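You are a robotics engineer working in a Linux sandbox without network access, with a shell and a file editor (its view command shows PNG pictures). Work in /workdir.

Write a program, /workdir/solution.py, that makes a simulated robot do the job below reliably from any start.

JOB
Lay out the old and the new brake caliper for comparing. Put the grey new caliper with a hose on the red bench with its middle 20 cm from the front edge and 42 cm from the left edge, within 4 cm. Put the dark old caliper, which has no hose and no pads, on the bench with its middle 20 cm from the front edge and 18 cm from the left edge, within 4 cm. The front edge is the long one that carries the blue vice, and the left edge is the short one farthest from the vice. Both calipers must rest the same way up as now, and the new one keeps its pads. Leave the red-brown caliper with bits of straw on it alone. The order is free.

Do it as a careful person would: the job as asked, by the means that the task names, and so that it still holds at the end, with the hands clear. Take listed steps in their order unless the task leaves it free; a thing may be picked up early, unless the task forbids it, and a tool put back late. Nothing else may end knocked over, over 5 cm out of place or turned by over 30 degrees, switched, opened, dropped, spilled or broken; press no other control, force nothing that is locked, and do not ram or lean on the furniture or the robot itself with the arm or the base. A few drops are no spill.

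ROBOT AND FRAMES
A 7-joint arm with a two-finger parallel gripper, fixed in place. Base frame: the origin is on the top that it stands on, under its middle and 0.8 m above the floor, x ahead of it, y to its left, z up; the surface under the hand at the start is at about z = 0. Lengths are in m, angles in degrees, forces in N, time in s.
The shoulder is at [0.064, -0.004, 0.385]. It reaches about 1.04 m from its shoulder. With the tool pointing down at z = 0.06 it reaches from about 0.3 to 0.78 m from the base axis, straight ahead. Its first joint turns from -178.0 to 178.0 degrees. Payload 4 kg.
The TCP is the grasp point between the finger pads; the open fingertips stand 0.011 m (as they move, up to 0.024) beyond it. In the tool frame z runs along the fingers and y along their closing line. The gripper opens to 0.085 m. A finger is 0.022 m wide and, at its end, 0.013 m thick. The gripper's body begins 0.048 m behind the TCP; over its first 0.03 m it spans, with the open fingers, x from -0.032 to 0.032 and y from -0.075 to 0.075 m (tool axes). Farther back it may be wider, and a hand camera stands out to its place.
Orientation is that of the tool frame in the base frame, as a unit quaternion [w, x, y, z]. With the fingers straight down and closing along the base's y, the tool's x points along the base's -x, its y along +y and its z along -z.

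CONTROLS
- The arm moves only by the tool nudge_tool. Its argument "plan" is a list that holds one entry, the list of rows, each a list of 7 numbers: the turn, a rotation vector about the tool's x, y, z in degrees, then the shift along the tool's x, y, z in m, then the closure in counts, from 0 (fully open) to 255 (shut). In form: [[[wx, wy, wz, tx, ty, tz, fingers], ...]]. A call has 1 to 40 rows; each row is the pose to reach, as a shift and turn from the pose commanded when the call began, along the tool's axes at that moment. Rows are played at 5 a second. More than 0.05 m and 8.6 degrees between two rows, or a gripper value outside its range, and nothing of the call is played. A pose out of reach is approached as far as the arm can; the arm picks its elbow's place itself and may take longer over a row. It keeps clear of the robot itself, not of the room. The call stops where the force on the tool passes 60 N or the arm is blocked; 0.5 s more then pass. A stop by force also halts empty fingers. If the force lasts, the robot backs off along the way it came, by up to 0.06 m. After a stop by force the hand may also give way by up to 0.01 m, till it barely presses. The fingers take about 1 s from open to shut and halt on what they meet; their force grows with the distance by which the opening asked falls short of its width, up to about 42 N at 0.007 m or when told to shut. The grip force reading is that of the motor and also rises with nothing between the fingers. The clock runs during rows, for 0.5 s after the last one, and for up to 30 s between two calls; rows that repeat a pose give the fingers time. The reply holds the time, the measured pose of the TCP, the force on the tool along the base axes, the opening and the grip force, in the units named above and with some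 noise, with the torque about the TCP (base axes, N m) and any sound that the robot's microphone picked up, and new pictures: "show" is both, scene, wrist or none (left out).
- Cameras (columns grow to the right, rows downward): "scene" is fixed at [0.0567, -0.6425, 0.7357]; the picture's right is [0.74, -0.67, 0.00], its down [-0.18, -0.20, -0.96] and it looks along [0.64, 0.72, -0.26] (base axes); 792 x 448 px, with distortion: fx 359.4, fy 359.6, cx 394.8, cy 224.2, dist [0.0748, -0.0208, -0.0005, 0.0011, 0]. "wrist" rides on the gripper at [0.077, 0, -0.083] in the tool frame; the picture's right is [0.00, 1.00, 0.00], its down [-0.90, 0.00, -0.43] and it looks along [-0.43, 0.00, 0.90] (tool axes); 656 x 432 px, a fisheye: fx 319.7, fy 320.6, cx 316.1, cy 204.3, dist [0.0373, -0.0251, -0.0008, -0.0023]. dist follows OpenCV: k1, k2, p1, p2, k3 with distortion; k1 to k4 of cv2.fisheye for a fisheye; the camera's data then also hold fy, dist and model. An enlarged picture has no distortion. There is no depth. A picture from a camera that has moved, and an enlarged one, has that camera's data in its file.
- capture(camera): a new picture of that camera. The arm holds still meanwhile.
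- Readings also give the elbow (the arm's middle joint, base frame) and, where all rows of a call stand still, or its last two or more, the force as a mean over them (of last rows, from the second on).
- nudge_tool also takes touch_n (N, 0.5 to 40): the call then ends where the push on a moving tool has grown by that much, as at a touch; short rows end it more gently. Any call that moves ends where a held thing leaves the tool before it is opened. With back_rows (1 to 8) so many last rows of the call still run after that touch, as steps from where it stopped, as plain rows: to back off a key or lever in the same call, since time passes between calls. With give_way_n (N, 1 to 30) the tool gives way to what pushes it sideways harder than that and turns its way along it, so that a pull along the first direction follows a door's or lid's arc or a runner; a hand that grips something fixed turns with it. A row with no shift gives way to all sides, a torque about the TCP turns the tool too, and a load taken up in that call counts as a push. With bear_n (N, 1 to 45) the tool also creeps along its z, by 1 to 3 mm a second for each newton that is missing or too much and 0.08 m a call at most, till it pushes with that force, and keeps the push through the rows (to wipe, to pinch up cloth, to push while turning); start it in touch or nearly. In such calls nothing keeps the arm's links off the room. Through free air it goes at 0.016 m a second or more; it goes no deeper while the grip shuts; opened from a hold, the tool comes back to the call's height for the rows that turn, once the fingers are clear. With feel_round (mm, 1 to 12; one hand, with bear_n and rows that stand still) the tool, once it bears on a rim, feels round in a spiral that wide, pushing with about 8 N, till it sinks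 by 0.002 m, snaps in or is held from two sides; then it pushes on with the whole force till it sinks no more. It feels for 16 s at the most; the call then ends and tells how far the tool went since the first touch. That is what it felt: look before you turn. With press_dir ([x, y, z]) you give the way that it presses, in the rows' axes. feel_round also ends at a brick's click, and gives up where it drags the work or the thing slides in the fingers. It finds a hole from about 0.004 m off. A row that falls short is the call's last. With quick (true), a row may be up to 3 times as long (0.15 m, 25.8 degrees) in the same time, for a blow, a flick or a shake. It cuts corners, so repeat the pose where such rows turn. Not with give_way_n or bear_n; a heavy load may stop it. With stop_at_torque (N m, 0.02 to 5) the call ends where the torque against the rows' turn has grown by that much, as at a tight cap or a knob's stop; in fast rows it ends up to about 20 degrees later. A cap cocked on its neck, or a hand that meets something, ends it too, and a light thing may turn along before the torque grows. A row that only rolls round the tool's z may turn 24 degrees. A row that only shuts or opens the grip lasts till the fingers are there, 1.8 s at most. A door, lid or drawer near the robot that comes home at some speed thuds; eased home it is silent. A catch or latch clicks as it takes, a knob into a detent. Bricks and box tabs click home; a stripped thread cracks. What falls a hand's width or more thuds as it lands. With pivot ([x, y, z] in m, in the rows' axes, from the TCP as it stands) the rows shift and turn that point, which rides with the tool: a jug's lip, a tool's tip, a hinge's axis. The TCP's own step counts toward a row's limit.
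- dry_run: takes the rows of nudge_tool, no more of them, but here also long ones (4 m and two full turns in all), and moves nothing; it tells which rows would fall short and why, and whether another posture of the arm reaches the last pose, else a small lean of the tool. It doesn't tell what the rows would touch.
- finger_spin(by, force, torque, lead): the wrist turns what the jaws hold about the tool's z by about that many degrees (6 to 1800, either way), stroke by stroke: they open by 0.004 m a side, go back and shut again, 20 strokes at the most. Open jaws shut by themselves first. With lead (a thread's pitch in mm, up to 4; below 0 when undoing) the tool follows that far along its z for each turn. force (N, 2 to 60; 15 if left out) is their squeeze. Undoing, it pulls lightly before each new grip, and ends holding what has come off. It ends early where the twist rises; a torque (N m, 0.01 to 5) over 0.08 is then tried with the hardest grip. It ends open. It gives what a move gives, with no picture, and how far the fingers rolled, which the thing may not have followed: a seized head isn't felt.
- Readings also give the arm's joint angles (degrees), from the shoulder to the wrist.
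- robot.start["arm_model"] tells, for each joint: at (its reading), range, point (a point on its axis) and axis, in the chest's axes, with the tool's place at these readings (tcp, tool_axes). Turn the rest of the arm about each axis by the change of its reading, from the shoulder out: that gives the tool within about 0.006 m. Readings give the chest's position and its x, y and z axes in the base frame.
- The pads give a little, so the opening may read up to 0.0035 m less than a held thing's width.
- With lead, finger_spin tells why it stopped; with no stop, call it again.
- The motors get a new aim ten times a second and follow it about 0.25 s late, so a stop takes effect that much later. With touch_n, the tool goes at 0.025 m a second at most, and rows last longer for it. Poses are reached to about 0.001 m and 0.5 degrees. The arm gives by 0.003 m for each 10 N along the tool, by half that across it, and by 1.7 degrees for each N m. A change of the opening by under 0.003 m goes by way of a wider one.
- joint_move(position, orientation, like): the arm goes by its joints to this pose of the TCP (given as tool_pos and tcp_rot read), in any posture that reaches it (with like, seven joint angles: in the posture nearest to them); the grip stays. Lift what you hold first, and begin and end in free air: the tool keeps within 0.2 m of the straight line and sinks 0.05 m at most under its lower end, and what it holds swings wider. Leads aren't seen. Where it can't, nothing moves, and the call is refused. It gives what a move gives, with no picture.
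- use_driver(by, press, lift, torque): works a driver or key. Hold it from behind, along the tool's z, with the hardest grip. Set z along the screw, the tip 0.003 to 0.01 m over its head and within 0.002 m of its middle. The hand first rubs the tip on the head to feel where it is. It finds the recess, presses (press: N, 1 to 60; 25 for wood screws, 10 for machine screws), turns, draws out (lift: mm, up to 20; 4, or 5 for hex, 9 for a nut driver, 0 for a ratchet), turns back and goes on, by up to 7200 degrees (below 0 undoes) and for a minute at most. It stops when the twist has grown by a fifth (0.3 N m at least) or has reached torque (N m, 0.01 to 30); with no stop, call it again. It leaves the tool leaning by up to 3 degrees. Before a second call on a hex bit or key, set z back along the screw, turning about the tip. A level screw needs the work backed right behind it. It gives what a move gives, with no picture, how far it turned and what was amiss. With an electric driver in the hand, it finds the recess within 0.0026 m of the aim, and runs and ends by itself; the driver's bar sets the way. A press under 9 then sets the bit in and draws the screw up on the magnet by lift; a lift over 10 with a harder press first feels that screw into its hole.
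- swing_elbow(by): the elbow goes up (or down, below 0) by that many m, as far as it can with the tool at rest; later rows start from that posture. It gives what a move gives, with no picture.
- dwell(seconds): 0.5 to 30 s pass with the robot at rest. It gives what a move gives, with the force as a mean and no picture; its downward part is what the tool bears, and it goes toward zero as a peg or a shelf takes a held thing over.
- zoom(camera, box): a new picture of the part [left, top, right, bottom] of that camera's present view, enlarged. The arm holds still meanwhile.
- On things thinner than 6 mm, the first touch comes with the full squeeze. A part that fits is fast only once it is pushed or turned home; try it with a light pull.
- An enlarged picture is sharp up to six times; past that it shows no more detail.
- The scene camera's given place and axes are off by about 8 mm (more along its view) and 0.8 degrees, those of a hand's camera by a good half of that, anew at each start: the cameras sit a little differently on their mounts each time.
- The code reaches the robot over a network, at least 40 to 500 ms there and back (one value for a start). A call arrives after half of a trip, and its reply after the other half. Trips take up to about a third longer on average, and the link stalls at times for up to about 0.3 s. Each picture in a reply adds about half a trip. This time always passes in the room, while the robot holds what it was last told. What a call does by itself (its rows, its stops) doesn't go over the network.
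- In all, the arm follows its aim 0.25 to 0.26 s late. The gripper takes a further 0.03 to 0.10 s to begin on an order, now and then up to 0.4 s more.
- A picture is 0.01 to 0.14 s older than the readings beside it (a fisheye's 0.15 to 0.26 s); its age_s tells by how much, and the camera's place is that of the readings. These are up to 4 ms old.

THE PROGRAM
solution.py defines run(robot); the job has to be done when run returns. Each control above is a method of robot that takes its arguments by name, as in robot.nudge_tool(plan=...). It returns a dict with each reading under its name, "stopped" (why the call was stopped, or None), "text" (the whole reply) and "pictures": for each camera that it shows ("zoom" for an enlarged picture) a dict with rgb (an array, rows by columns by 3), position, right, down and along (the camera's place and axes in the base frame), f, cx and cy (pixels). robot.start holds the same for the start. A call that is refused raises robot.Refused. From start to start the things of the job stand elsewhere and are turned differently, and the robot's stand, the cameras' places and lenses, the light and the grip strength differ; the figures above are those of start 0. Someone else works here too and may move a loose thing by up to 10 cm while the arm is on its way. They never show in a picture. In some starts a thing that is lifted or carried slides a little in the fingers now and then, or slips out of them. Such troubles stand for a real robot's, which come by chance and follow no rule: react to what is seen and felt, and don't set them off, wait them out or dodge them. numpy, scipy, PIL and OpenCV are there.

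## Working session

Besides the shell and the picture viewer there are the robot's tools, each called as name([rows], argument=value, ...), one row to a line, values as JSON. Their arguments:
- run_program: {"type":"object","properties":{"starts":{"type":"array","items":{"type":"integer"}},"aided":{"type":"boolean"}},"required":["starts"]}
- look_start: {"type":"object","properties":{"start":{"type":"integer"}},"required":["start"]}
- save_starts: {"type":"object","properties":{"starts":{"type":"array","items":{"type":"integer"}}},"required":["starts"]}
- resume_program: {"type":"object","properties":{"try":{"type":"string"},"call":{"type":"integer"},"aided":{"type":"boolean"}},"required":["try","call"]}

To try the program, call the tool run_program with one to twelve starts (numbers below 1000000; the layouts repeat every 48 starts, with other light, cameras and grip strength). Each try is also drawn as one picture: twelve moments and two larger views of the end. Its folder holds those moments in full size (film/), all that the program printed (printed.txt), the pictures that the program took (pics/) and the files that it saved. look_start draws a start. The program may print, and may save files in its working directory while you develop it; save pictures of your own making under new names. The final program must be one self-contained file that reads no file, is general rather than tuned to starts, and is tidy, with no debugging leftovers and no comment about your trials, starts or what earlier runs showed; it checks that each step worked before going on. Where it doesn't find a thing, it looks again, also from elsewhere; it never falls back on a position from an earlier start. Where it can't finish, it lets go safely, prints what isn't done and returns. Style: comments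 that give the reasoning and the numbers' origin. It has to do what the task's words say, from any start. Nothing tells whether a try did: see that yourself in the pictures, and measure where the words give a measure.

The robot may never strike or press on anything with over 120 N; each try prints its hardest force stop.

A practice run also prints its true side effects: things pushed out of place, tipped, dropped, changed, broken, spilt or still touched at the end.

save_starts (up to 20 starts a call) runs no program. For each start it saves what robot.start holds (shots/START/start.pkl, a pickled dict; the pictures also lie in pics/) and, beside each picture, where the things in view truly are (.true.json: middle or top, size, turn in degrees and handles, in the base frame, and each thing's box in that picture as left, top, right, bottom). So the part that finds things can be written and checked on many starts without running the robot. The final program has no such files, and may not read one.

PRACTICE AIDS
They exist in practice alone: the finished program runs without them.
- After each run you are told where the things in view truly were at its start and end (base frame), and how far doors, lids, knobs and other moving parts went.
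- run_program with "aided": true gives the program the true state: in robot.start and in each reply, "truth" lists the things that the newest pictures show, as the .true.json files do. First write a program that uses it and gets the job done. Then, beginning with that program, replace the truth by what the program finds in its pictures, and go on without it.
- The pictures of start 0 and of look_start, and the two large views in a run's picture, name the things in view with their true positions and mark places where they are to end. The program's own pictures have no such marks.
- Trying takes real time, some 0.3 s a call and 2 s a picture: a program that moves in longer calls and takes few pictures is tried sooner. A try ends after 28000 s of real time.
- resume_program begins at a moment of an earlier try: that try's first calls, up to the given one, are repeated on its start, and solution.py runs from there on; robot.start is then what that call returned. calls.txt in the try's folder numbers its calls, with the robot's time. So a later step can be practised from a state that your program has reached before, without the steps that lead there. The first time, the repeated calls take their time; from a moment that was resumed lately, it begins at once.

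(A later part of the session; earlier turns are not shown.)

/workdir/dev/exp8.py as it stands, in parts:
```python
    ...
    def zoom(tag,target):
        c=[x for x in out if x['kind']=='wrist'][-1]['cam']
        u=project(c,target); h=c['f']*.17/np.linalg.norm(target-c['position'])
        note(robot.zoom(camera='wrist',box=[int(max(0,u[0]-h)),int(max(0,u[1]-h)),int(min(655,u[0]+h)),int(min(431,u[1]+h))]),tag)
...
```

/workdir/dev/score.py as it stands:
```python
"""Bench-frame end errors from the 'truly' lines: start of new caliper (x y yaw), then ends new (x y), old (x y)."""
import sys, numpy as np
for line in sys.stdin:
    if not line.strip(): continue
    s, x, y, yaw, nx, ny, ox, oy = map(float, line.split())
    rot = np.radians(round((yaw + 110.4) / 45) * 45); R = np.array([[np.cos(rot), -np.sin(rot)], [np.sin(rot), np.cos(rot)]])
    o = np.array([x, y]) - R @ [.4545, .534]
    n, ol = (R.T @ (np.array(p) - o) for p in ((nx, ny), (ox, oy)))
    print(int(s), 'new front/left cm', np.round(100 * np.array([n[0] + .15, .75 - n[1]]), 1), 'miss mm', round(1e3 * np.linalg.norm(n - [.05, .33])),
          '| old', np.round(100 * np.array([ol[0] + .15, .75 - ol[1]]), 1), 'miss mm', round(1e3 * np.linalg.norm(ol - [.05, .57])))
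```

run_program(starts=[40,41,42,43,44])

```text
start 40: the program ran to its end; ended at 229 s after 92 calls; force stops 0; side effects: none; picture: runs/037_start40/film.png
truly, at the start (base frame, m): grey-brown brake caliper middle [0.455, 0.534, 0.036], turned -111.0 degrees; red workbench top top [0.23, -0.15, 0.0], turned -90.0 degrees; old dirty brake caliper middle [0.179, 0.561, 0.036], turned 158.0 degrees; old dirty brake caliper piston middle [0.179, 0.561, 0.037], slid to 0.0084 (shut 0.0, open 0.016)
truly, at the end (base frame, m): grey-brown brake caliper middle [0.055, 0.329, 0.036], turned -112.0 degrees; red workbench top top [0.23, -0.15, 0.0], turned -90.0 degrees; old dirty brake caliper middle [0.047, 0.567, 0.036], turned 172.0 degrees; brake hose middle [0.22, 0.352, 0.111], turned to -0.0 degrees (shut 0.0, open 50.0); brake hose middle [0.183, 0.323, 0.101], turned to 0.5 degrees (shut 0.0, open 50.0); brake hose middle [0.169, 0.319, 0.095], turned to -0.2 degrees (shut 0.0, open 50.0); brake hose middle [0.155, 0.316, 0.088], turned to 0.4 degrees (shut 0.0, open 50.0); brake hose middle [0.142, 0.313, 0.08], turned to -0.1 degrees (shut 0.0, open 50.0); old dirty brake caliper bleed screw middle [0.015, 0.5, 0.039], turned to 0.0 degrees (shut 0.0, open 90.0); brake hose middle [0.131, 0.307, 0.071], turned to 0.5 degrees (shut 0.0, open 50.0); clean new outer brake pad middle [-0.006, 0.354, 0.041], turned -112.0 degrees; clean new inner brake pad middle [0.038, 0.336, 0.041], turned -112.0 degrees; grey-brown brake caliper left sleeve middle [0.097, 0.365, 0.035], slid to -0.0 (shut 0.0, open 0.058); hose fitting middle [0.122, 0.3, 0.061], turned to 0.0 degrees (shut 0.0, open 10.0); old dirty brake caliper piston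 middle [0.048, 0.568, 0.037], slid to 0.0084 (shut 0.0, open 0.016); grey-brown brake caliper bleed screw middle [0.13, 0.323, 0.039], turned to 0.0 degrees (shut 0.0, open 90.0)
truly, parts that move: old dirty brake caliper piston slides from 0 (shut) to 16 (open) mm: 8.4 at the start, 8.4 to 8.4 on the way, 8.4 at the end; red clamp lever turns from 0 (shut) to 24 (open) degrees: 5.7 at the start, 5.7 to 5.7 on the way, 5.7 at the end; spray button slides from 0 (shut) to 3 (open) mm: -0 at the start, -0 to -0 on the way, -0 at the end; black clamp lever turns from 0 (shut) to 24 (open) degrees: -0 at the start, -0 to -0 on the way, -0 at the end; old dirty brake caliper bleed screw turns from 0 (shut) to 90 (open) degrees: 0 at the start, 0 to 0 on the way, 0 at the end; old dirty brake caliper left sleeve slides from 0 (shut) to 58 (open) mm: 0 at the start, 0 to 0 on the way, 0 at the end; hose fitting turns from 0 (shut) to 10 (open) degrees: 0 at the start, 0 to 0 on the way, 0 at the end; brake hose turns from 0 (shut) to 50 (open) degrees: 0.1 at the start, 0.1 to 0.3 on the way, 0.3 at the end
The old caliper lies upright 4 mm from its place.
The new caliper lies upright 3 mm from its place.

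start 41: the program ran to its end; ended at 182 s after 87 calls; force stops 0; side effects: none; picture: runs/037_start41/film.png
truly, at the start (base frame, m): grey-brown brake caliper middle [0.628, 0.056, 0.036], turned -155.0 degrees; old dirty brake caliper middle [0.473, 0.282, 0.036], turned -155.0 degrees; old dirty brake caliper piston middle [0.473, 0.283, 0.037], slid to 0.0084 (shut 0.0, open 0.016); spray button middle [0.682, 0.199, 0.214], slid to -0.0 (shut 0.0, open 0.003); old dirty brake caliper bleed screw middle [0.483, 0.208, 0.039], turned to 0.0 degrees (shut 0.0, open 90.0); brake cleaner can middle [0.682, 0.199, 0.103], turned 155.0 degrees; clean new outer brake pad middle [0.6, 0.117, 0.041], turned -155.0 degrees; clean new inner brake pad middle [0.62, 0.074, 0.041], turned -155.0 degrees
truly, at the end (base frame, m): grey-brown brake caliper middle [0.202, 0.196, 0.036], turned -65.0 degrees; red workbench top top [-0.014, -0.269, 0.0], turned -135.0 degrees; old dirty brake caliper middle [0.37, 0.364, 0.036], turned -140.0 degrees; brake hose middle [0.299, 0.331, 0.111], turned to -0.0 degrees (shut 0.0, open 50.0); brake hose middle [0.294, 0.284, 0.101], turned to 0.5 degrees (shut 0.0, open 50.0); brake hose middle [0.288, 0.271, 0.095], turned to -0.2 degrees (shut 0.0, open 50.0); brake hose middle [0.28, 0.259, 0.088], turned to 0.5 degrees (shut 0.0, open 50.0); brake hose middle [0.273, 0.248, 0.08], turned to -0.1 degrees (shut 0.0, open 50.0); brake hose middle [0.27, 0.236, 0.071], turned to 0.6 degrees (shut 0.0, open 50.0); hose fitting middle [0.269, 0.224, 0.061], turned to 0.0 degrees (shut 0.0, open 10.0); grey-brown brake caliper bleed screw middle [0.257, 0.246, 0.039], turned to 0.0 degrees (shut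 0.0, open 90.0); grey-brown brake caliper left sleeve middle [0.204, 0.251, 0.035], slid to -0.0 (shut 0.0, open 0.058); old dirty brake caliper bleed screw middle [0.398, 0.295, 0.039], turned to 0.0 degrees (shut 0.0, open 90.0); clean new inner brake pad middle [0.184, 0.188, 0.041], turned -65.0 degrees; old dirty brake caliper piston middle [0.369, 0.364, 0.037], slid to 0.0084 (shut 0.0, open 0.016); grey-brown brake caliper right sleeve middle [0.245, 0.162, 0.035], slid to -0.0 (shut 0.0, open 0.058)
truly, parts that move: old dirty brake caliper piston slides from 0 (shut) to 16 (open) mm: 8.4 at the start, 8.4 to 8.4 on the way, 8.4 at the end; spray button slides from 0 (shut) to 3 (open) mm: -0 at the start, -0 to -0 on the way, -0 at the end; old dirty brake caliper bleed screw turns from 0 (shut) to 90 (open) degrees: 0 at the start, 0 to 0 on the way, 0 at the end; red clamp lever turns from 0 (shut) to 24 (open) degrees: 5.7 at the start, 5.7 to 5.7 on the way, 5.7 at the end; brake hose turns from 0 (shut) to 50 (open) degrees: 0.1 at the start, 0.1 to 0.1 on the way, 0.1 at the end; brake hose turns from 0 (shut) to 50 (open) degrees: -0 at the start, -0 to -0 on the way, -0 at the end; brake hose turns from 0 (shut) to 50 (open) degrees: -0 at the start, -0 to -0 on the way, -0 at the end; brake hose turns from 0 (shut) to 50 (open) degrees: 0.1 at the start, 0.1 to 0.3 on the way, 0.3 at the end
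The old caliper lies upright 3 mm from its place.
The new caliper lies upright 4 mm from its place.

start 42: the program ran to its end; ended at 207 s after 91 calls; force stops 0; side effects: none; picture: runs/037_start42/film.png
truly, at the start (base frame, m): grey-brown brake caliper middle [0.628, 0.056, 0.036], turned -155.0 degrees; red workbench top top [-0.014, -0.269, 0.0], turned -135.0 degrees; old dirty brake caliper middle [0.457, 0.307, 0.036], turned 139.0 degrees; red charger clamp middle [0.704, -0.064, 0.235], turned -20.0 degrees; red clamp lever middle [0.701, -0.063, 0.208], turned to 5.7 degrees (shut 0.0, open 24.0); brake hose middle [0.68, -0.015, 0.08], turned to -0.0 degrees (shut 0.0, open 50.0); brake hose middle [0.668, -0.012, 0.071], turned to 0.1 degrees (shut 0.0, open 50.0); brake hose middle [0.692, -0.022, 0.088], turned to 0.1 degrees (shut 0.0, open 50.0); spray button middle [0.682, 0.199, 0.214], slid to -0.0 (shut 0.0, open 0.003); hose fitting middle [0.656, -0.011, 0.061], turned to 0.0 degrees (shut 0.0, open 10.0); grey-brown brake caliper right sleeve middle [0.594, 0.013, 0.035], slid to 0.0 (shut 0.0, open 0.058); brake hose middle [0.703, -0.03, 0.095], turned to -0.0 degrees (shut 0.0, open 50.0); clean new inner brake pad middle [0.62, 0.074, 0.041], turned -155.0 degrees; brake hose middle [0.716, -0.036, 0.1], turned to 0.1 degrees (shut 0.0, open 50.0); clean new outer brake pad middle [0.6, 0.117, 0.041], turned -155.0 degrees; black charger clamp middle [0.526, -0.036, 0.012], turned 11.0 degrees
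truly, at the end (base frame, m): grey-brown brake caliper middle [0.198, 0.199, 0.036], turned -66.0 degrees; red workbench top top [-0.014, -0.269, 0.0], turned -135.0 degrees; old dirty brake caliper middle [0.368, 0.365, 0.036], turned 138.0 degrees; brake hose middle [0.296, 0.334, 0.111], turned to -0.0 degrees (shut 0.0, open 50.0); brake hose middle [0.291, 0.287, 0.101], turned to 0.5 degrees (shut 0.0, open 50.0); brake hose middle [0.285, 0.274, 0.095], turned to -0.2 degrees (shut 0.0, open 50.0); brake hose middle [0.277, 0.262, 0.088], turned to 0.5 degrees (shut 0.0, open 50.0); brake hose middle [0.27, 0.251, 0.08], turned to -0.1 degrees (shut 0.0, open 50.0); brake hose middle [0.267, 0.239, 0.071], turned to 0.7 degrees (shut 0.0, open 50.0); hose fitting middle [0.265, 0.227, 0.061], turned to 0.0 degrees (shut 0.0, open 10.0); grey-brown brake caliper bleed screw middle [0.254, 0.249, 0.039], turned to 0.0 degrees (shut 0.0, open 90.0); old dirty brake caliper bleed screw middle [0.304, 0.327, 0.039], turned to 0.0 degrees (shut 0.0, open 90.0); grey-brown brake caliper left sleeve middle [0.201, 0.254, 0.035], slid to -0.0 (shut 0.0, open 0.058); old dirty brake caliper piston middle [0.369, 0.365, 0.037], slid to 0.0084 (shut 0.0, open 0.016); clean new inner brake pad middle [0.181, 0.191, 0.041], turned -66.0 degrees; grey-brown brake caliper right sleeve middle [0.242, 0.165, 0.035], slid to -0.0 (shut 0.0, open 0.058)
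truly, parts that move: red clamp lever turns from 0 (shut) to 24 (open) degrees: 5.7 at the start, 5.7 to 5.7 on the way, 5.7 at the end; brake hose turns from 0 (shut) to 50 (open) degrees: -0 at the start, -0 to -0 on the way, -0 at the end; brake hose turns from 0 (shut) to 50 (open) degrees: 0.1 at the start, 0.1 to 0.3 on the way, 0.3 at the end; brake hose turns from 0 (shut) to 50 (open) degrees: 0.1 at the start, 0.1 to 0.1 on the way, 0.1 at the end; spray button slides from 0 (shut) to 3 (open) mm: -0 at the start, -0 to -0 on the way, -0 at the end; hose fitting turns from 0 (shut) to 10 (open) degrees: 0 at the start, 0 to 0 on the way, 0 at the end; grey-brown brake caliper right sleeve slides from 0 (shut) to 58 (open) mm: 0 at the start, 0 to 0 on the way, -0 at the end; brake hose turns from 0 (shut) to 50 (open) degrees: -0 at the start, -0 to -0 on the way, -0 at the end
The old caliper lies upright 2 mm from its place.
The new caliper lies upright 4 mm from its place.

start 43: the program ran to its end; ended at 204 s after 90 calls; force stops 0; side effects: none; picture: runs/037_start43/film.png
truly, at the start (base frame, m): grey-brown brake caliper middle [0.454, 0.534, 0.036], turned -110.0 degrees; red workbench top top [0.23, -0.15, 0.0], turned -90.0 degrees; old dirty brake caliper middle [0.146, 0.558, 0.036], turned -157.0 degrees; old dirty brake caliper bleed screw middle [0.153, 0.484, 0.039], turned to 0.0 degrees (shut 0.0, open 90.0); old dirty brake caliper piston middle [0.146, 0.558, 0.037], slid to 0.0084 (shut 0.0, open 0.016); spray button middle [0.391, 0.673, 0.214], slid to -0.0 (shut 0.0, open 0.003)
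truly, at the end (base frame, m): grey-brown brake caliper middle [0.052, 0.328, 0.036], turned -111.0 degrees; red workbench top top [0.23, -0.15, 0.0], turned -90.0 degrees; old dirty brake caliper middle [0.049, 0.567, 0.036], turned -158.0 degrees; brake hose middle [0.217, 0.353, 0.111], turned to -0.0 degrees (shut 0.0, open 50.0); brake hose middle [0.179, 0.323, 0.101], turned to 0.5 degrees (shut 0.0, open 50.0); brake hose middle [0.166, 0.319, 0.095], turned to -0.1 degrees (shut 0.0, open 50.0); brake hose middle [0.152, 0.316, 0.088], turned to 0.5 degrees (shut 0.0, open 50.0); brake hose middle [0.139, 0.313, 0.08], turned to -0.1 degrees (shut 0.0, open 50.0); old dirty brake caliper bleed screw middle [0.055, 0.493, 0.039], turned to 0.0 degrees (shut 0.0, open 90.0); brake hose middle [0.128, 0.307, 0.071], turned to 0.5 degrees (shut 0.0, open 50.0); clean new outer brake pad middle [-0.01, 0.352, 0.041], turned -111.0 degrees; clean new inner brake pad middle [0.034, 0.335, 0.041], turned -111.0 degrees; grey-brown brake caliper left sleeve middle [0.093, 0.365, 0.035], slid to 0.0 (shut 0.0, open 0.058); hose fitting middle [0.119, 0.3, 0.061], turned to 0.0 degrees (shut 0.0, open 10.0); old dirty brake caliper piston middle [0.049, 0.568, 0.037], slid to 0.0084 (shut 0.0, open 0.016); grey-brown brake caliper bleed screw middle [0.126, 0.323, 0.039], turned to 0.0 degrees (shut 0.0, open 90.0)
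truly, parts that move: old dirty brake caliper bleed screw turns from 0 (shut) to 90 (open) degrees: 0 at the start, 0 to 0 on the way, 0 at the end; old dirty brake caliper piston slides from 0 (shut) to 16 (open) mm: 8.4 at the start, 8.4 to 8.4 on the way, 8.4 at the end; spray button slides from 0 (shut) to 3 (open) mm: -0 at the start, -0 to -0 on the way, -0 at the end; red clamp lever turns from 0 (shut) to 24 (open) degrees: 5.7 at the start, 5.7 to 5.7 on the way, 5.7 at the end; black clamp lever turns from 0 (shut) to 24 (open) degrees: -0 at the start, -0 to -0 on the way, -0 at the end; old dirty brake caliper right sleeve slides from 0 (shut) to 58 (open) mm: 0 at the start, 0 to 0 on the way, -0 at the end; old dirty brake caliper left sleeve slides from 0 (shut) to 58 (open) mm: 0 at the start, 0 to 0 on the way, -0 at the end; hose fitting turns from 0 (shut) to 10 (open) degrees: 0 at the start, 0 to 0 on the way, 0 at the end
The old caliper lies upright 2 mm from its place.
The new caliper lies upright 0 mm from its place.

start 44: the program ran to its end; ended at 185 s after 88 calls; force stops 0; side effects: none; picture: runs/037_start44/film.png
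truly, at the start (base frame, m): grey-brown brake caliper middle [0.454, 0.534, 0.036], turned -110.0 degrees; red workbench top top [0.23, -0.15, 0.0], turned -90.0 degrees; old dirty brake caliper middle [0.174, 0.572, 0.036], turned -72.0 degrees; old dirty brake caliper piston middle [0.174, 0.571, 0.037], slid to 0.0084 (shut 0.0, open 0.016); old dirty brake caliper right sleeve middle [0.213, 0.533, 0.035], slid to 0.0 (shut 0.0, open 0.058); old dirty brake caliper left sleeve middle [0.184, 0.626, 0.035], slid to 0.0 (shut 0.0, open 0.058); spray button middle [0.391, 0.673, 0.214], slid to -0.0 (shut 0.0, open 0.003); brake cleaner can middle [0.391, 0.673, 0.103], turned -160.0 degrees; clean new outer brake pad middle [0.392, 0.557, 0.041], turned -110.0 degrees; clean new inner brake pad middle [0.436, 0.541, 0.041], turned -110.0 degrees; black charger clamp middle [0.447, 0.396, 0.012], turned 56.0 degrees; hose fitting middle [0.522, 0.506, 0.061], turned to 0.0 degrees (shut 0.0, open 10.0); brake hose middle [0.531, 0.514, 0.071], turned to 0.1 degrees (shut 0.0, open 50.0); grassy new outer brake pad middle [0.469, 0.693, 0.041], turned -101.0 degrees; black clamp lever middle [0.47, 0.379, 0.012], turned to -0.0 degrees (shut 0.0, open 24.0); brake hose middle [0.542, 0.52, 0.08], turned to -0.0 degrees (shut 0.0, open 50.0)
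truly, at the end (base frame, m): grey-brown brake caliper middle [0.056, 0.328, 0.036], turned -111.0 degrees; red workbench top top [0.23, -0.15, 0.0], turned -90.0 degrees; old dirty brake caliper middle [0.053, 0.572, 0.036], turned -73.0 degrees; brake hose middle [0.22, 0.354, 0.111], turned to -0.0 degrees (shut 0.0, open 50.0); brake hose middle [0.183, 0.324, 0.101], turned to 0.5 degrees (shut 0.0, open 50.0); brake hose middle [0.17, 0.319, 0.095], turned to -0.2 degrees (shut 0.0, open 50.0); brake hose middle [0.156, 0.317, 0.088], turned to 0.5 degrees (shut 0.0, open 50.0); brake hose middle [0.143, 0.313, 0.08], turned to -0.1 degrees (shut 0.0, open 50.0); brake hose middle [0.132, 0.308, 0.071], turned to 0.5 degrees (shut 0.0, open 50.0); clean new outer brake pad middle [-0.006, 0.352, 0.041], turned -111.0 degrees; clean new inner brake pad middle [0.038, 0.335, 0.041], turned -111.0 degrees; grey-brown brake caliper left sleeve middle [0.097, 0.365, 0.035], slid to -0.0 (shut 0.0, open 0.058); hose fitting middle [0.123, 0.3, 0.061], turned to 0.0 degrees (shut 0.0, open 10.0); old dirty brake caliper piston middle [0.052, 0.572, 0.037], slid to 0.0084 (shut 0.0, open 0.016); old dirty brake caliper bleed screw middle [0.127, 0.572, 0.039], turned to 0.0 degrees (shut 0.0, open 90.0); grey-brown brake caliper bleed screw middle [0.13, 0.324, 0.039], turned to 0.0 degrees (shut 0.0, open 90.0)
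truly, parts that move: old dirty brake caliper piston slides from 0 (shut) to 16 (open) mm: 8.4 at the start, 8.4 to 8.4 on the way, 8.4 at the end; old dirty brake caliper right sleeve slides from 0 (shut) to 58 (open) mm: 0 at the start, 0 to 0 on the way, -0 at the end; old dirty brake caliper left sleeve slides from 0 (shut) to 58 (open) mm: 0 at the start, 0 to 0 on the way, -0 at the end; spray button slides from 0 (shut) to 3 (open) mm: -0 at the start, -0 to -0 on the way, -0 at the end; hose fitting turns from 0 (shut) to 10 (open) degrees: 0 at the start, 0 to 0 on the way, 0 at the end; brake hose turns from 0 (shut) to 50 (open) degrees: 0.1 at the start, 0.1 to 0.1 on the way, 0.1 at the end; black clamp lever turns from 0 (shut) to 24 (open) degrees: -0 at the start, -0 to -0 on the way, -0 at the end; brake hose turns from 0 (shut) to 50 (open) degrees: -0 at the start, -0 to -0 on the way, -0 at the end
The old caliper lies upright 3 mm from its place.
The new caliper lies upright 4 mm from its place.
```

```bash
cd /workdir; python3 dev/score.py <<'EOF'
40 .455 .534 -111 .055 .329 .047 .567
41 .628 .056 -155 .202 .196 .37 .364
42 .628 .056 -155 .198 .199 .368 .365
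43 .454 .534 -110 .052 .328 .049 .567
44 .454 .534 -110 .056 .328 .053 .572
EOF
```

```text
40 new front/left cm [20.4 42.1] miss mm 5 | old [19.7 18.3] miss mm 5
41 new front/left cm [20.4 41.8] miss mm 5 | old [20.4 18.1] miss mm 4
42 new front/left cm [19.9 41.9] miss mm 1 | old [20.2 18.1] miss mm 3
43 new front/left cm [20.2 42.2] miss mm 3 | old [20.  18.3] miss mm 3
44 new front/left cm [20.6 42.2] miss mm 7 | old [20.3 17.8] miss mm 4
```

run_program(starts=[45,46,47,35,38])

```text
start 45: the program ran to its end; ended at 204 s after 91 calls; force stops 0; side effects: none; picture: runs/038_start45/film.png
truly, at the start (base frame, m): grey-brown brake caliper middle [0.455, 0.534, 0.036], turned -111.0 degrees; red workbench top top [0.23, -0.15, 0.0], turned -90.0 degrees; old dirty brake caliper middle [0.189, 0.565, 0.036], turned 7.0 degrees; old dirty brake caliper piston middle [0.189, 0.564, 0.037], slid to 0.0084 (shut 0.0, open 0.016)
truly, at the end (base frame, m): grey-brown brake caliper middle [0.055, 0.329, 0.036], turned -112.0 degrees; red workbench top top [0.23, -0.15, 0.0], turned -90.0 degrees; old dirty brake caliper middle [0.054, 0.572, 0.036], turned -83.0 degrees; brake hose middle [0.22, 0.353, 0.111], turned to -0.0 degrees (shut 0.0, open 50.0); brake hose middle [0.183, 0.323, 0.101], turned to 0.5 degrees (shut 0.0, open 50.0); brake hose middle [0.169, 0.319, 0.095], turned to -0.1 degrees (shut 0.0, open 50.0); brake hose middle [0.155, 0.317, 0.088], turned to 0.5 degrees (shut 0.0, open 50.0); brake hose middle [0.142, 0.313, 0.08], turned to -0.2 degrees (shut 0.0, open 50.0); brake hose middle [0.131, 0.308, 0.071], turned to 0.5 degrees (shut 0.0, open 50.0); clean new outer brake pad middle [-0.007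, 0.354, 0.041], turned -112.0 degrees; clean new inner brake pad middle [0.037, 0.337, 0.041], turned -112.0 degrees; grey-brown brake caliper left sleeve middle [0.097, 0.365, 0.035], slid to -0.0 (shut 0.0, open 0.058); hose fitting middle [0.122, 0.3, 0.061], turned to 0.0 degrees (shut 0.0, open 10.0); old dirty brake caliper piston middle [0.054, 0.572, 0.037], slid to 0.0084 (shut 0.0, open 0.016); old dirty brake caliper bleed screw middle [0.128, 0.558, 0.039], turned to 0.0 degrees (shut 0.0, open 90.0); grey-brown brake caliper bleed screw middle [0.13, 0.324, 0.039], turned to 0.0 degrees (shut 0.0, open 90.0)
truly, parts that move: old dirty brake caliper piston slides from 0 (shut) to 16 (open) mm: 8.4 at the start, 8.4 to 8.4 on the way, 8.4 at the end; red clamp lever turns from 0 (shut) to 24 (open) degrees: 5.7 at the start, 5.7 to 5.7 on the way, 5.7 at the end; spray button slides from 0 (shut) to 3 (open) mm: -0 at the start, -0 to -0 on the way, -0 at the end; black clamp lever turns from 0 (shut) to 24 (open) degrees: -0 at the start, -0 to -0 on the way, -0 at the end; old dirty brake caliper bleed screw turns from 0 (shut) to 90 (open) degrees: 0 at the start, 0 to 0 on the way, 0 at the end; old dirty brake caliper right sleeve slides from 0 (shut) to 58 (open) mm: 0 at the start, 0 to 0 on the way, 0 at the end; hose fitting turns from 0 (shut) to 10 (open) degrees: 0 at the start, 0 to 0 on the way, 0 at the end; brake hose turns from 0 (shut) to 50 (open) degrees: 0.1 at the start, 0.1 to 0.2 on the way, 0.2 at the end
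The old caliper lies upright 4 mm from its place.
The new caliper lies upright 3 mm from its place.

start 46: the program ran to its end; ended at 214 s after 92 calls; force stops 0; side effects: none; picture: runs/038_start46/film.png
truly, at the start (base frame, m): grey-brown brake caliper middle [0.455, 0.534, 0.036], turned -111.0 degrees; red workbench top top [0.23, -0.15, 0.0], turned -90.0 degrees; old dirty brake caliper middle [0.152, 0.575, 0.036], turned 86.0 degrees; old dirty brake caliper bleed screw middle [0.083, 0.602, 0.039], turned to 0.0 degrees (shut 0.0, open 90.0); old dirty brake caliper piston middle [0.153, 0.575, 0.037], slid to 0.0084 (shut 0.0, open 0.016)
truly, at the end (base frame, m): grey-brown brake caliper middle [0.054, 0.328, 0.036], turned -111.0 degrees; red workbench top top [0.23, -0.15, 0.0], turned -90.0 degrees; old dirty brake caliper middle [0.058, 0.57, 0.036], turned 164.0 degrees; brake hose middle [0.218, 0.353, 0.111], turned to -0.0 degrees (shut 0.0, open 50.0); brake hose middle [0.181, 0.323, 0.101], turned to 0.5 degrees (shut 0.0, open 50.0); brake hose middle [0.168, 0.319, 0.095], turned to -0.1 degrees (shut 0.0, open 50.0); brake hose middle [0.154, 0.316, 0.088], turned to 0.5 degrees (shut 0.0, open 50.0); brake hose middle [0.141, 0.313, 0.08], turned to -0.1 degrees (shut 0.0, open 50.0); old dirty brake caliper bleed screw middle [0.018, 0.508, 0.039], turned to -0.0 degrees (shut 0.0, open 90.0); brake hose middle [0.13, 0.307, 0.071], turned to 0.6 degrees (shut 0.0, open 50.0); clean new outer brake pad middle [-0.008, 0.351, 0.041], turned -111.0 degrees; clean new inner brake pad middle [0.036, 0.334, 0.041], turned -111.0 degrees; grey-brown brake caliper left sleeve middle [0.095, 0.364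, 0.035], slid to -0.0 (shut 0.0, open 0.058); hose fitting middle [0.121, 0.299, 0.061], turned to 0.0 degrees (shut 0.0, open 10.0); old dirty brake caliper piston middle [0.059, 0.571, 0.037], slid to 0.0084 (shut 0.0, open 0.016); grey-brown brake caliper bleed screw middle [0.128, 0.323, 0.039], turned to 0.0 degrees (shut 0.0, open 90.0)
truly, parts that move: old dirty brake caliper bleed screw turns from 0 (shut) to 90 (open) degrees: 0 at the start, 0 to 0 on the way, -0 at the end; old dirty brake caliper piston slides from 0 (shut) to 16 (open) mm: 8.4 at the start, 8.4 to 8.4 on the way, 8.4 at the end; red clamp lever turns from 0 (shut) to 24 (open) degrees: 5.7 at the start, 5.7 to 5.7 on the way, 5.7 at the end; spray button slides from 0 (shut) to 3 (open) mm: -0 at the start, -0 to -0 on the way, -0 at the end; black clamp lever turns from 0 (shut) to 24 (open) degrees: -0 at the start, -0 to -0 on the way, -0 at the end; old dirty brake caliper left sleeve slides from 0 (shut) to 58 (open) mm: 0 at the start, 0 to 0 on the way, 0 at the end; old dirty brake caliper right sleeve slides from 0 (shut) to 58 (open) mm: 0 at the start, 0 to 0 on the way, -0 at the end; hose fitting turns from 0 (shut) to 10 (open) degrees: 0 at the start, 0 to 0 on the way, 0 at the end
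The old caliper lies upright 7 mm from its place.
The new caliper lies upright 3 mm from its place.

start 47: the program ran to its end; ended at 204 s after 88 calls; force stops 0; side effects: none; picture: runs/038_start47/film.png
truly, at the start (base frame, m): grey-brown brake caliper middle [0.455, 0.534, 0.036], turned -111.0 degrees; red workbench top top [0.23, -0.15, 0.0], turned -90.0 degrees; old dirty brake caliper middle [0.174, 0.563, 0.036], turned 158.0 degrees; car battery middle [0.535, 0.135, 0.096], turned -90.0 degrees; red charger clamp middle [0.593, 0.502, 0.235], turned 25.0 degrees; red clamp lever middle [0.59, 0.501, 0.208], turned to 5.7 degrees (shut 0.0, open 24.0); black clamp lever middle [0.47, 0.379, 0.012], turned to -0.0 degrees (shut 0.0, open 24.0); red clamp lead middle [0.439, 0.334, -0.009]; black charger clamp middle [0.447, 0.396, 0.012], turned 56.0 degrees; brake hose middle [0.555, 0.523, 0.088], turned to 0.1 degrees (shut 0.0, open 50.0); brake hose middle [0.569, 0.526, 0.095], turned to -0.0 degrees (shut 0.0, open 50.0); brake hose middle [0.542, 0.52, 0.08], turned to -0.0 degrees (shut 0.0, open 50.0); brake hose middle [0.531, 0.514, 0.071], turned to 0.1 degrees (shut 0.0, open 50.0); hose fitting middle [0.522, 0.506, 0.061], turned to 0.0 degrees (shut 0.0, open 10.0); brake hose middle [0.582, 0.531, 0.1], turned to 0.1 degrees (shut 0.0, open 50.0); brake hose middle [0.619, 0.562, 0.109], turned to -0.0 degrees (shut 0.0, open 50.0)
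truly, at the end (base frame, m): grey-brown brake caliper middle [0.059, 0.328, 0.036], turned -111.0 degrees; red workbench top top [0.23, -0.15, 0.0], turned -90.0 degrees; old dirty brake caliper middle [0.054, 0.569, 0.036], turned 172.0 degrees; brake hose middle [0.224, 0.353, 0.111], turned to -0.0 degrees (shut 0.0, open 50.0); brake hose middle [0.187, 0.323, 0.101], turned to 0.5 degrees (shut 0.0, open 50.0); brake hose middle [0.173, 0.319, 0.095], turned to -0.1 degrees (shut 0.0, open 50.0); brake hose middle [0.159, 0.316, 0.088], turned to 0.5 degrees (shut 0.0, open 50.0); brake hose middle [0.146, 0.313, 0.08], turned to -0.1 degrees (shut 0.0, open 50.0); old dirty brake caliper bleed screw middle [0.021, 0.502, 0.039], turned to 0.0 degrees (shut 0.0, open 90.0); brake hose middle [0.135, 0.307, 0.071], turned to 0.6 degrees (shut 0.0, open 50.0); clean new outer brake pad middle [-0.003, 0.353, 0.041], turned -111.0 degrees; clean new inner brake pad middle [0.041, 0.335, 0.041], turned -111.0 degrees; grey-brown brake caliper left sleeve middle [0.1, 0.365, 0.035], slid to -0.0 (shut 0.0, open 0.058); hose fitting middle [0.126, 0.3, 0.061], turned to 0.0 degrees (shut 0.0, open 10.0); old dirty brake caliper piston middle [0.054, 0.57, 0.037], slid to 0.0084 (shut 0.0, open 0.016); grey-brown brake caliper bleed screw middle [0.134, 0.323, 0.039], turned to 0.0 degrees (shut 0.0, open 90.0)
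truly, parts that move: red clamp lever turns from 0 (shut) to 24 (open) degrees: 5.7 at the start, 5.7 to 5.7 on the way, 5.7 at the end; black clamp lever turns from 0 (shut) to 24 (open) degrees: -0 at the start, -0 to -0 on the way, -0 at the end; brake hose turns from 0 (shut) to 50 (open) degrees: 0.1 at the start, 0.1 to 0.1 on the way, 0.1 at the end; brake hose turns from 0 (shut) to 50 (open) degrees: -0 at the start, -0 to -0 on the way, -0 at the end; brake hose turns from 0 (shut) to 50 (open) degrees: -0 at the start, -0.1 to -0 on the way, -0.1 at the end; brake hose turns from 0 (shut) to 50 (open) degrees: 0.1 at the start, 0.1 to 0.3 on the way, 0.3 at the end; hose fitting turns from 0 (shut) to 10 (open) degrees: 0 at the start, 0 to 0 on the way, 0 at the end; brake hose turns from 0 (shut) to 50 (open) degrees: 0.1 at the start, 0.1 to 0.2 on the way, 0.2 at the end
The old caliper lies upright 1 mm from its place.
The new caliper lies upright 6 mm from its place.

start 35: the program ran to its end; ended at 192 s after 84 calls; force stops 0; side effects: none; picture: runs/038_start35/film.png
truly, at the start (base frame, m): grey-brown brake caliper middle [0.455, 0.534, 0.036], turned -111.0 degrees; red workbench top top [0.23, -0.15, 0.0], turned -90.0 degrees; old dirty brake caliper middle [0.176, 0.585, 0.036], turned -47.0 degrees; old dirty brake caliper piston middle [0.175, 0.585, 0.037], slid to 0.0084 (shut 0.0, open 0.016); old dirty brake caliper left sleeve middle [0.161, 0.638, 0.035], slid to 0.0 (shut 0.0, open 0.058); old dirty brake caliper bleed screw middle [0.243, 0.617, 0.039], turned to 0.0 degrees (shut 0.0, open 90.0); spray button middle [0.391, 0.673, 0.214], slid to -0.0 (shut 0.0, open 0.003); clean new outer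 brake pad middle [0.392, 0.557, 0.041], turned -111.0 degrees; brake cleaner can middle [0.391, 0.673, 0.103], turned -160.0 degrees
truly, at the end (base frame, m): grey-brown brake caliper middle [0.055, 0.329, 0.036], turned -112.0 degrees; red workbench top top [0.23, -0.15, 0.0], turned -90.0 degrees; old dirty brake caliper middle [0.056, 0.573, 0.036], turned -47.0 degrees; brake hose middle [0.22, 0.353, 0.111], turned to -0.0 degrees (shut 0.0, open 50.0); brake hose middle [0.182, 0.323, 0.101], turned to 0.5 degrees (shut 0.0, open 50.0); brake hose middle [0.169, 0.319, 0.095], turned to -0.1 degrees (shut 0.0, open 50.0); brake hose middle [0.155, 0.317, 0.088], turned to 0.5 degrees (shut 0.0, open 50.0); brake hose middle [0.142, 0.313, 0.08], turned to -0.1 degrees (shut 0.0, open 50.0); brake hose middle [0.131, 0.308, 0.071], turned to 0.6 degrees (shut 0.0, open 50.0); clean new outer brake pad middle [-0.007, 0.354, 0.041], turned -112.0 degrees; clean new inner brake pad middle [0.037, 0.336, 0.041], turned -112.0 degrees; grey-brown brake caliper left sleeve middle [0.096, 0.365, 0.035], slid to -0.0 (shut 0.0, open 0.058); hose fitting middle [0.122, 0.3, 0.061], turned to 0.0 degrees (shut 0.0, open 10.0); old dirty brake caliper piston middle [0.055, 0.573, 0.037], slid to 0.0084 (shut 0.0, open 0.016); old dirty brake caliper right sleeve middle [0.107, 0.555, 0.035], slid to -0.0 (shut 0.0, open 0.058); grey-brown brake caliper bleed screw middle [0.13, 0.324, 0.039], turned to 0.0 degrees (shut 0.0, open 90.0)
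truly, parts that move: old dirty brake caliper piston slides from 0 (shut) to 16 (open) mm: 8.4 at the start, 8.4 to 8.4 on the way, 8.4 at the end; old dirty brake caliper left sleeve slides from 0 (shut) to 58 (open) mm: 0 at the start, 0 to 0 on the way, -0 at the end; old dirty brake caliper bleed screw turns from 0 (shut) to 90 (open) degrees: 0 at the start, 0 to 0 on the way, 0 at the end; spray button slides from 0 (shut) to 3 (open) mm: -0 at the start, -0 to -0 on the way, -0 at the end; red clamp lever turns from 0 (shut) to 24 (open) degrees: 5.7 at the start, 5.7 to 5.7 on the way, 5.7 at the end; black clamp lever turns from 0 (shut) to 24 (open) degrees: -0 at the start, -0 to -0 on the way, -0 at the end; old dirty brake caliper right sleeve slides from 0 (shut) to 58 (open) mm: 0 at the start, 0 to 0 on the way, -0 at the end; hose fitting turns from 0 (shut) to 10 (open) degrees: 0 at the start, 0 to 0 on the way, 0 at the end
The old caliper lies upright 7 mm from its place.
The new caliper lies upright 3 mm from its place.

start 38: the program ran to its end; ended at 187 s after 89 calls; force stops 0; side effects: none; picture: runs/038_start38/film.png
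truly, at the start (base frame, m): grey-brown brake caliper middle [0.455, 0.534, 0.036], turned -111.0 degrees; red workbench top top [0.23, -0.15, 0.0], turned -90.0 degrees; old dirty brake caliper middle [0.145, 0.585, 0.036], turned -180.0 degrees; old dirty brake caliper bleed screw middle [0.123, 0.514, 0.039], turned to 0.0 degrees (shut 0.0, open 90.0); old dirty brake caliper piston middle [0.145, 0.586, 0.037], slid to 0.0084 (shut 0.0, open 0.016); spray button middle [0.391, 0.673, 0.214], slid to -0.0 (shut 0.0, open 0.003)
truly, at the end (base frame, m): grey-brown brake caliper middle [0.053, 0.329, 0.036], turned -111.0 degrees; red workbench top top [0.23, -0.15, 0.0], turned -90.0 degrees; old dirty brake caliper middle [0.052, 0.57, 0.036], turned 179.0 degrees; brake hose middle [0.217, 0.355, 0.111], turned to -0.0 degrees (shut 0.0, open 50.0); brake hose middle [0.18, 0.325, 0.101], turned to 0.5 degrees (shut 0.0, open 50.0); brake hose middle [0.166, 0.32, 0.095], turned to -0.1 degrees (shut 0.0, open 50.0); brake hose middle [0.153, 0.317, 0.088], turned to 0.5 degrees (shut 0.0, open 50.0); brake hose middle [0.14, 0.314, 0.08], turned to 0.0 degrees (shut 0.0, open 50.0); old dirty brake caliper bleed screw middle [0.028, 0.499, 0.039], turned to 0.0 degrees (shut 0.0, open 90.0); brake hose middle [0.129, 0.308, 0.071], turned to 0.5 degrees (shut 0.0, open 50.0); clean new outer brake pad middle [-0.009, 0.353, 0.041], turned -111.0 degrees; clean new inner brake pad middle [0.035, 0.336, 0.041], turned -111.0 degrees; grey-brown brake caliper left sleeve middle [0.094, 0.366, 0.035], slid to -0.0 (shut 0.0, open 0.058); hose fitting middle [0.12, 0.301, 0.061], turned to 0.0 degrees (shut 0.0, open 10.0); old dirty brake caliper piston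 middle [0.052, 0.57, 0.037], slid to 0.0084 (shut 0.0, open 0.016); grey-brown brake caliper bleed screw middle [0.127, 0.324, 0.039], turned to 0.0 degrees (shut 0.0, open 90.0)
truly, parts that move: old dirty brake caliper bleed screw turns from 0 (shut) to 90 (open) degrees: 0 at the start, 0 to 0 on the way, 0 at the end; old dirty brake caliper piston slides from 0 (shut) to 16 (open) mm: 8.4 at the start, 8.4 to 8.4 on the way, 8.4 at the end; spray button slides from 0 (shut) to 3 (open) mm: -0 at the start, -0 to -0 on the way, -0 at the end; red clamp lever turns from 0 (shut) to 24 (open) degrees: 5.7 at the start, 5.7 to 5.7 on the way, 5.7 at the end; black clamp lever turns from 0 (shut) to 24 (open) degrees: -0 at the start, -0 to -0 on the way, -0 at the end; old dirty brake caliper right sleeve slides from 0 (shut) to 58 (open) mm: 0 at the start, 0 to 0 on the way, -0 at the end; old dirty brake caliper left sleeve slides from 0 (shut) to 58 (open) mm: 0 at the start, 0 to 0 on the way, -0 at the end; hose fitting turns from 0 (shut) to 10 (open) degrees: 0 at the start, 0 to 0 on the way, 0 at the end
The old caliper lies upright 2 mm from its place.
The new caliper lies upright 2 mm from its place.
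```

```bash
cd /workdir; python3 dev/score.py <<'EOF'
45 .455 .534 -111 .055 .329 .054 .572
46 .455 .534 -111 .054 .328 .058 .57
47 .455 .534 -111 .059 .328 .054 .569
35 .455 .534 -111 .055 .329 .056 .573
38 .455 .534 -111 .053 .329 .052 .57
EOF
python3 - <<'EOF'
import cv2, numpy as np, glob
ims=[]
for d in sorted(glob.glob('runs/03[78]_start*')):
    z=sorted(glob.glob(d+'/pics/*zoom.png'))[-2:]
    im=np.vstack([cv2.resize(cv2.imread(f),(280,230)) for f in z]); cv2.putText(im,d.split('start')[1],(8,28),0,1,(0,255,255),2); ims.append(im)
cv2.imwrite('view/a.png',np.vstack([np.hstack(ims[:5]),np.hstack(ims[5:])]))
EOF
cmp solution.py runs/038_start38/solution.py && echo "solution.py is the version that ran"; grep -c -E "truth|pickle|open\(" solution.py
```

```text
45 new front/left cm [20.4 42.1] miss mm 5 | old [20.3 17.8] miss mm 4
46 new front/left cm [20.3 42.2] miss mm 4 | old [20.8 18. ] miss mm 8
47 new front/left cm [20.8 42.2] miss mm 9 | old [20.3 18.1] miss mm 4
35 new front/left cm [20.4 42.1] miss mm 5 | old [20.5 17.7] miss mm 6
38 new front/left cm [20.2 42.1] miss mm 3 | old [20.2 18. ] miss mm 1
solution.py is the version that ran
0
```

View /workdir/view/a.png

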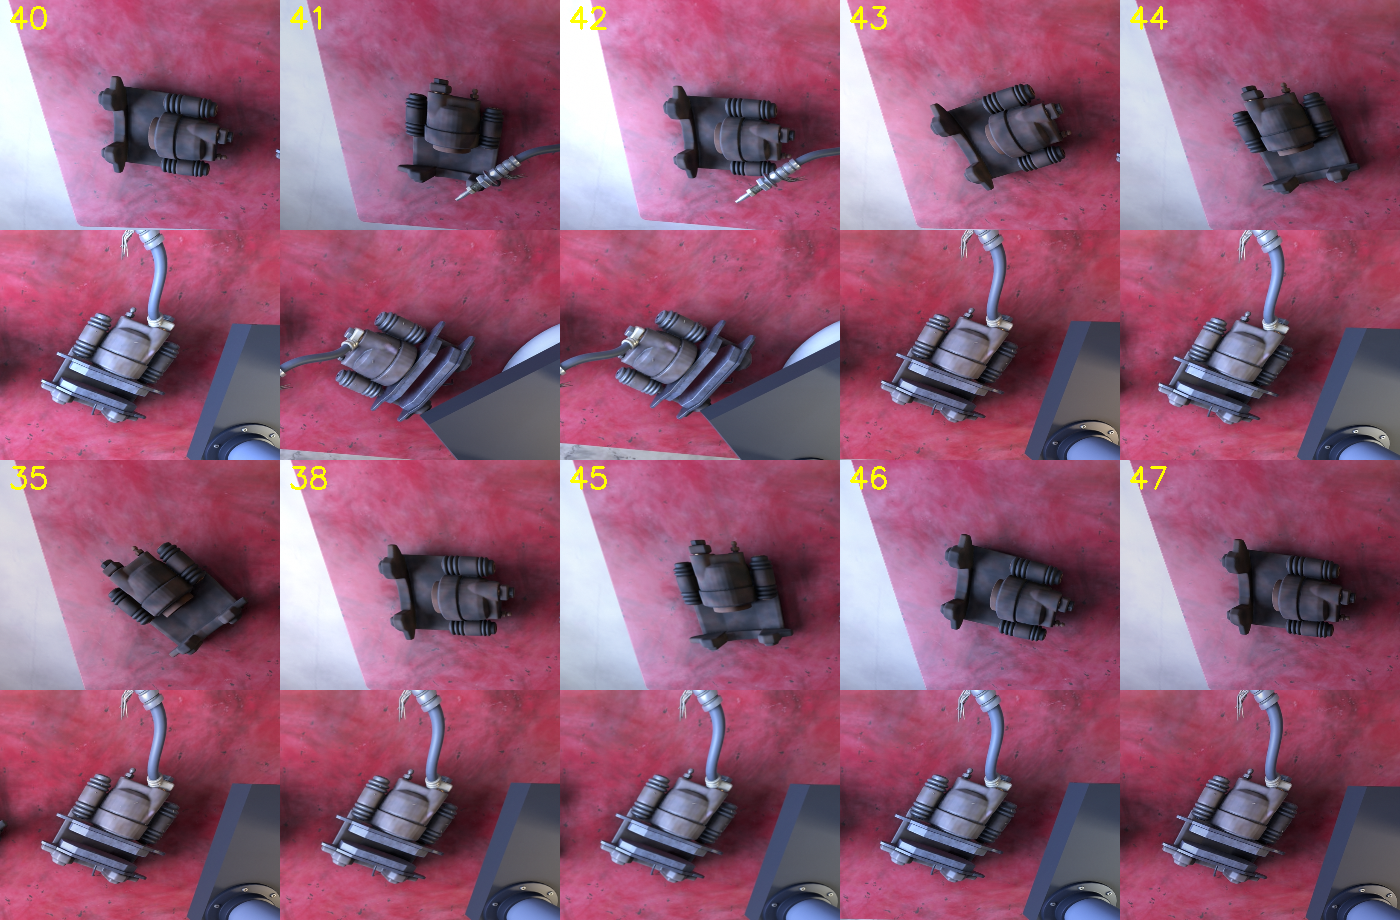

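```bash
cd /workdir && cmp solution.py runs/038_start38/solution.py && echo identical && python3 -c "import ast;ast.parse(open('solution.py').read());print('parses')" && wc -l solution.py && grep -nE "truth|open\(|imread|imwrite|pickle|np\.load|np\.save" solution.py; ls runs | tail -12
```

```text
identical
parses
915 solution.py
036_start176
036_start226
037_start40
037_start41
037_start42
037_start43
037_start44
038_start35
038_start38
038_start45
038_start46
038_start47
```

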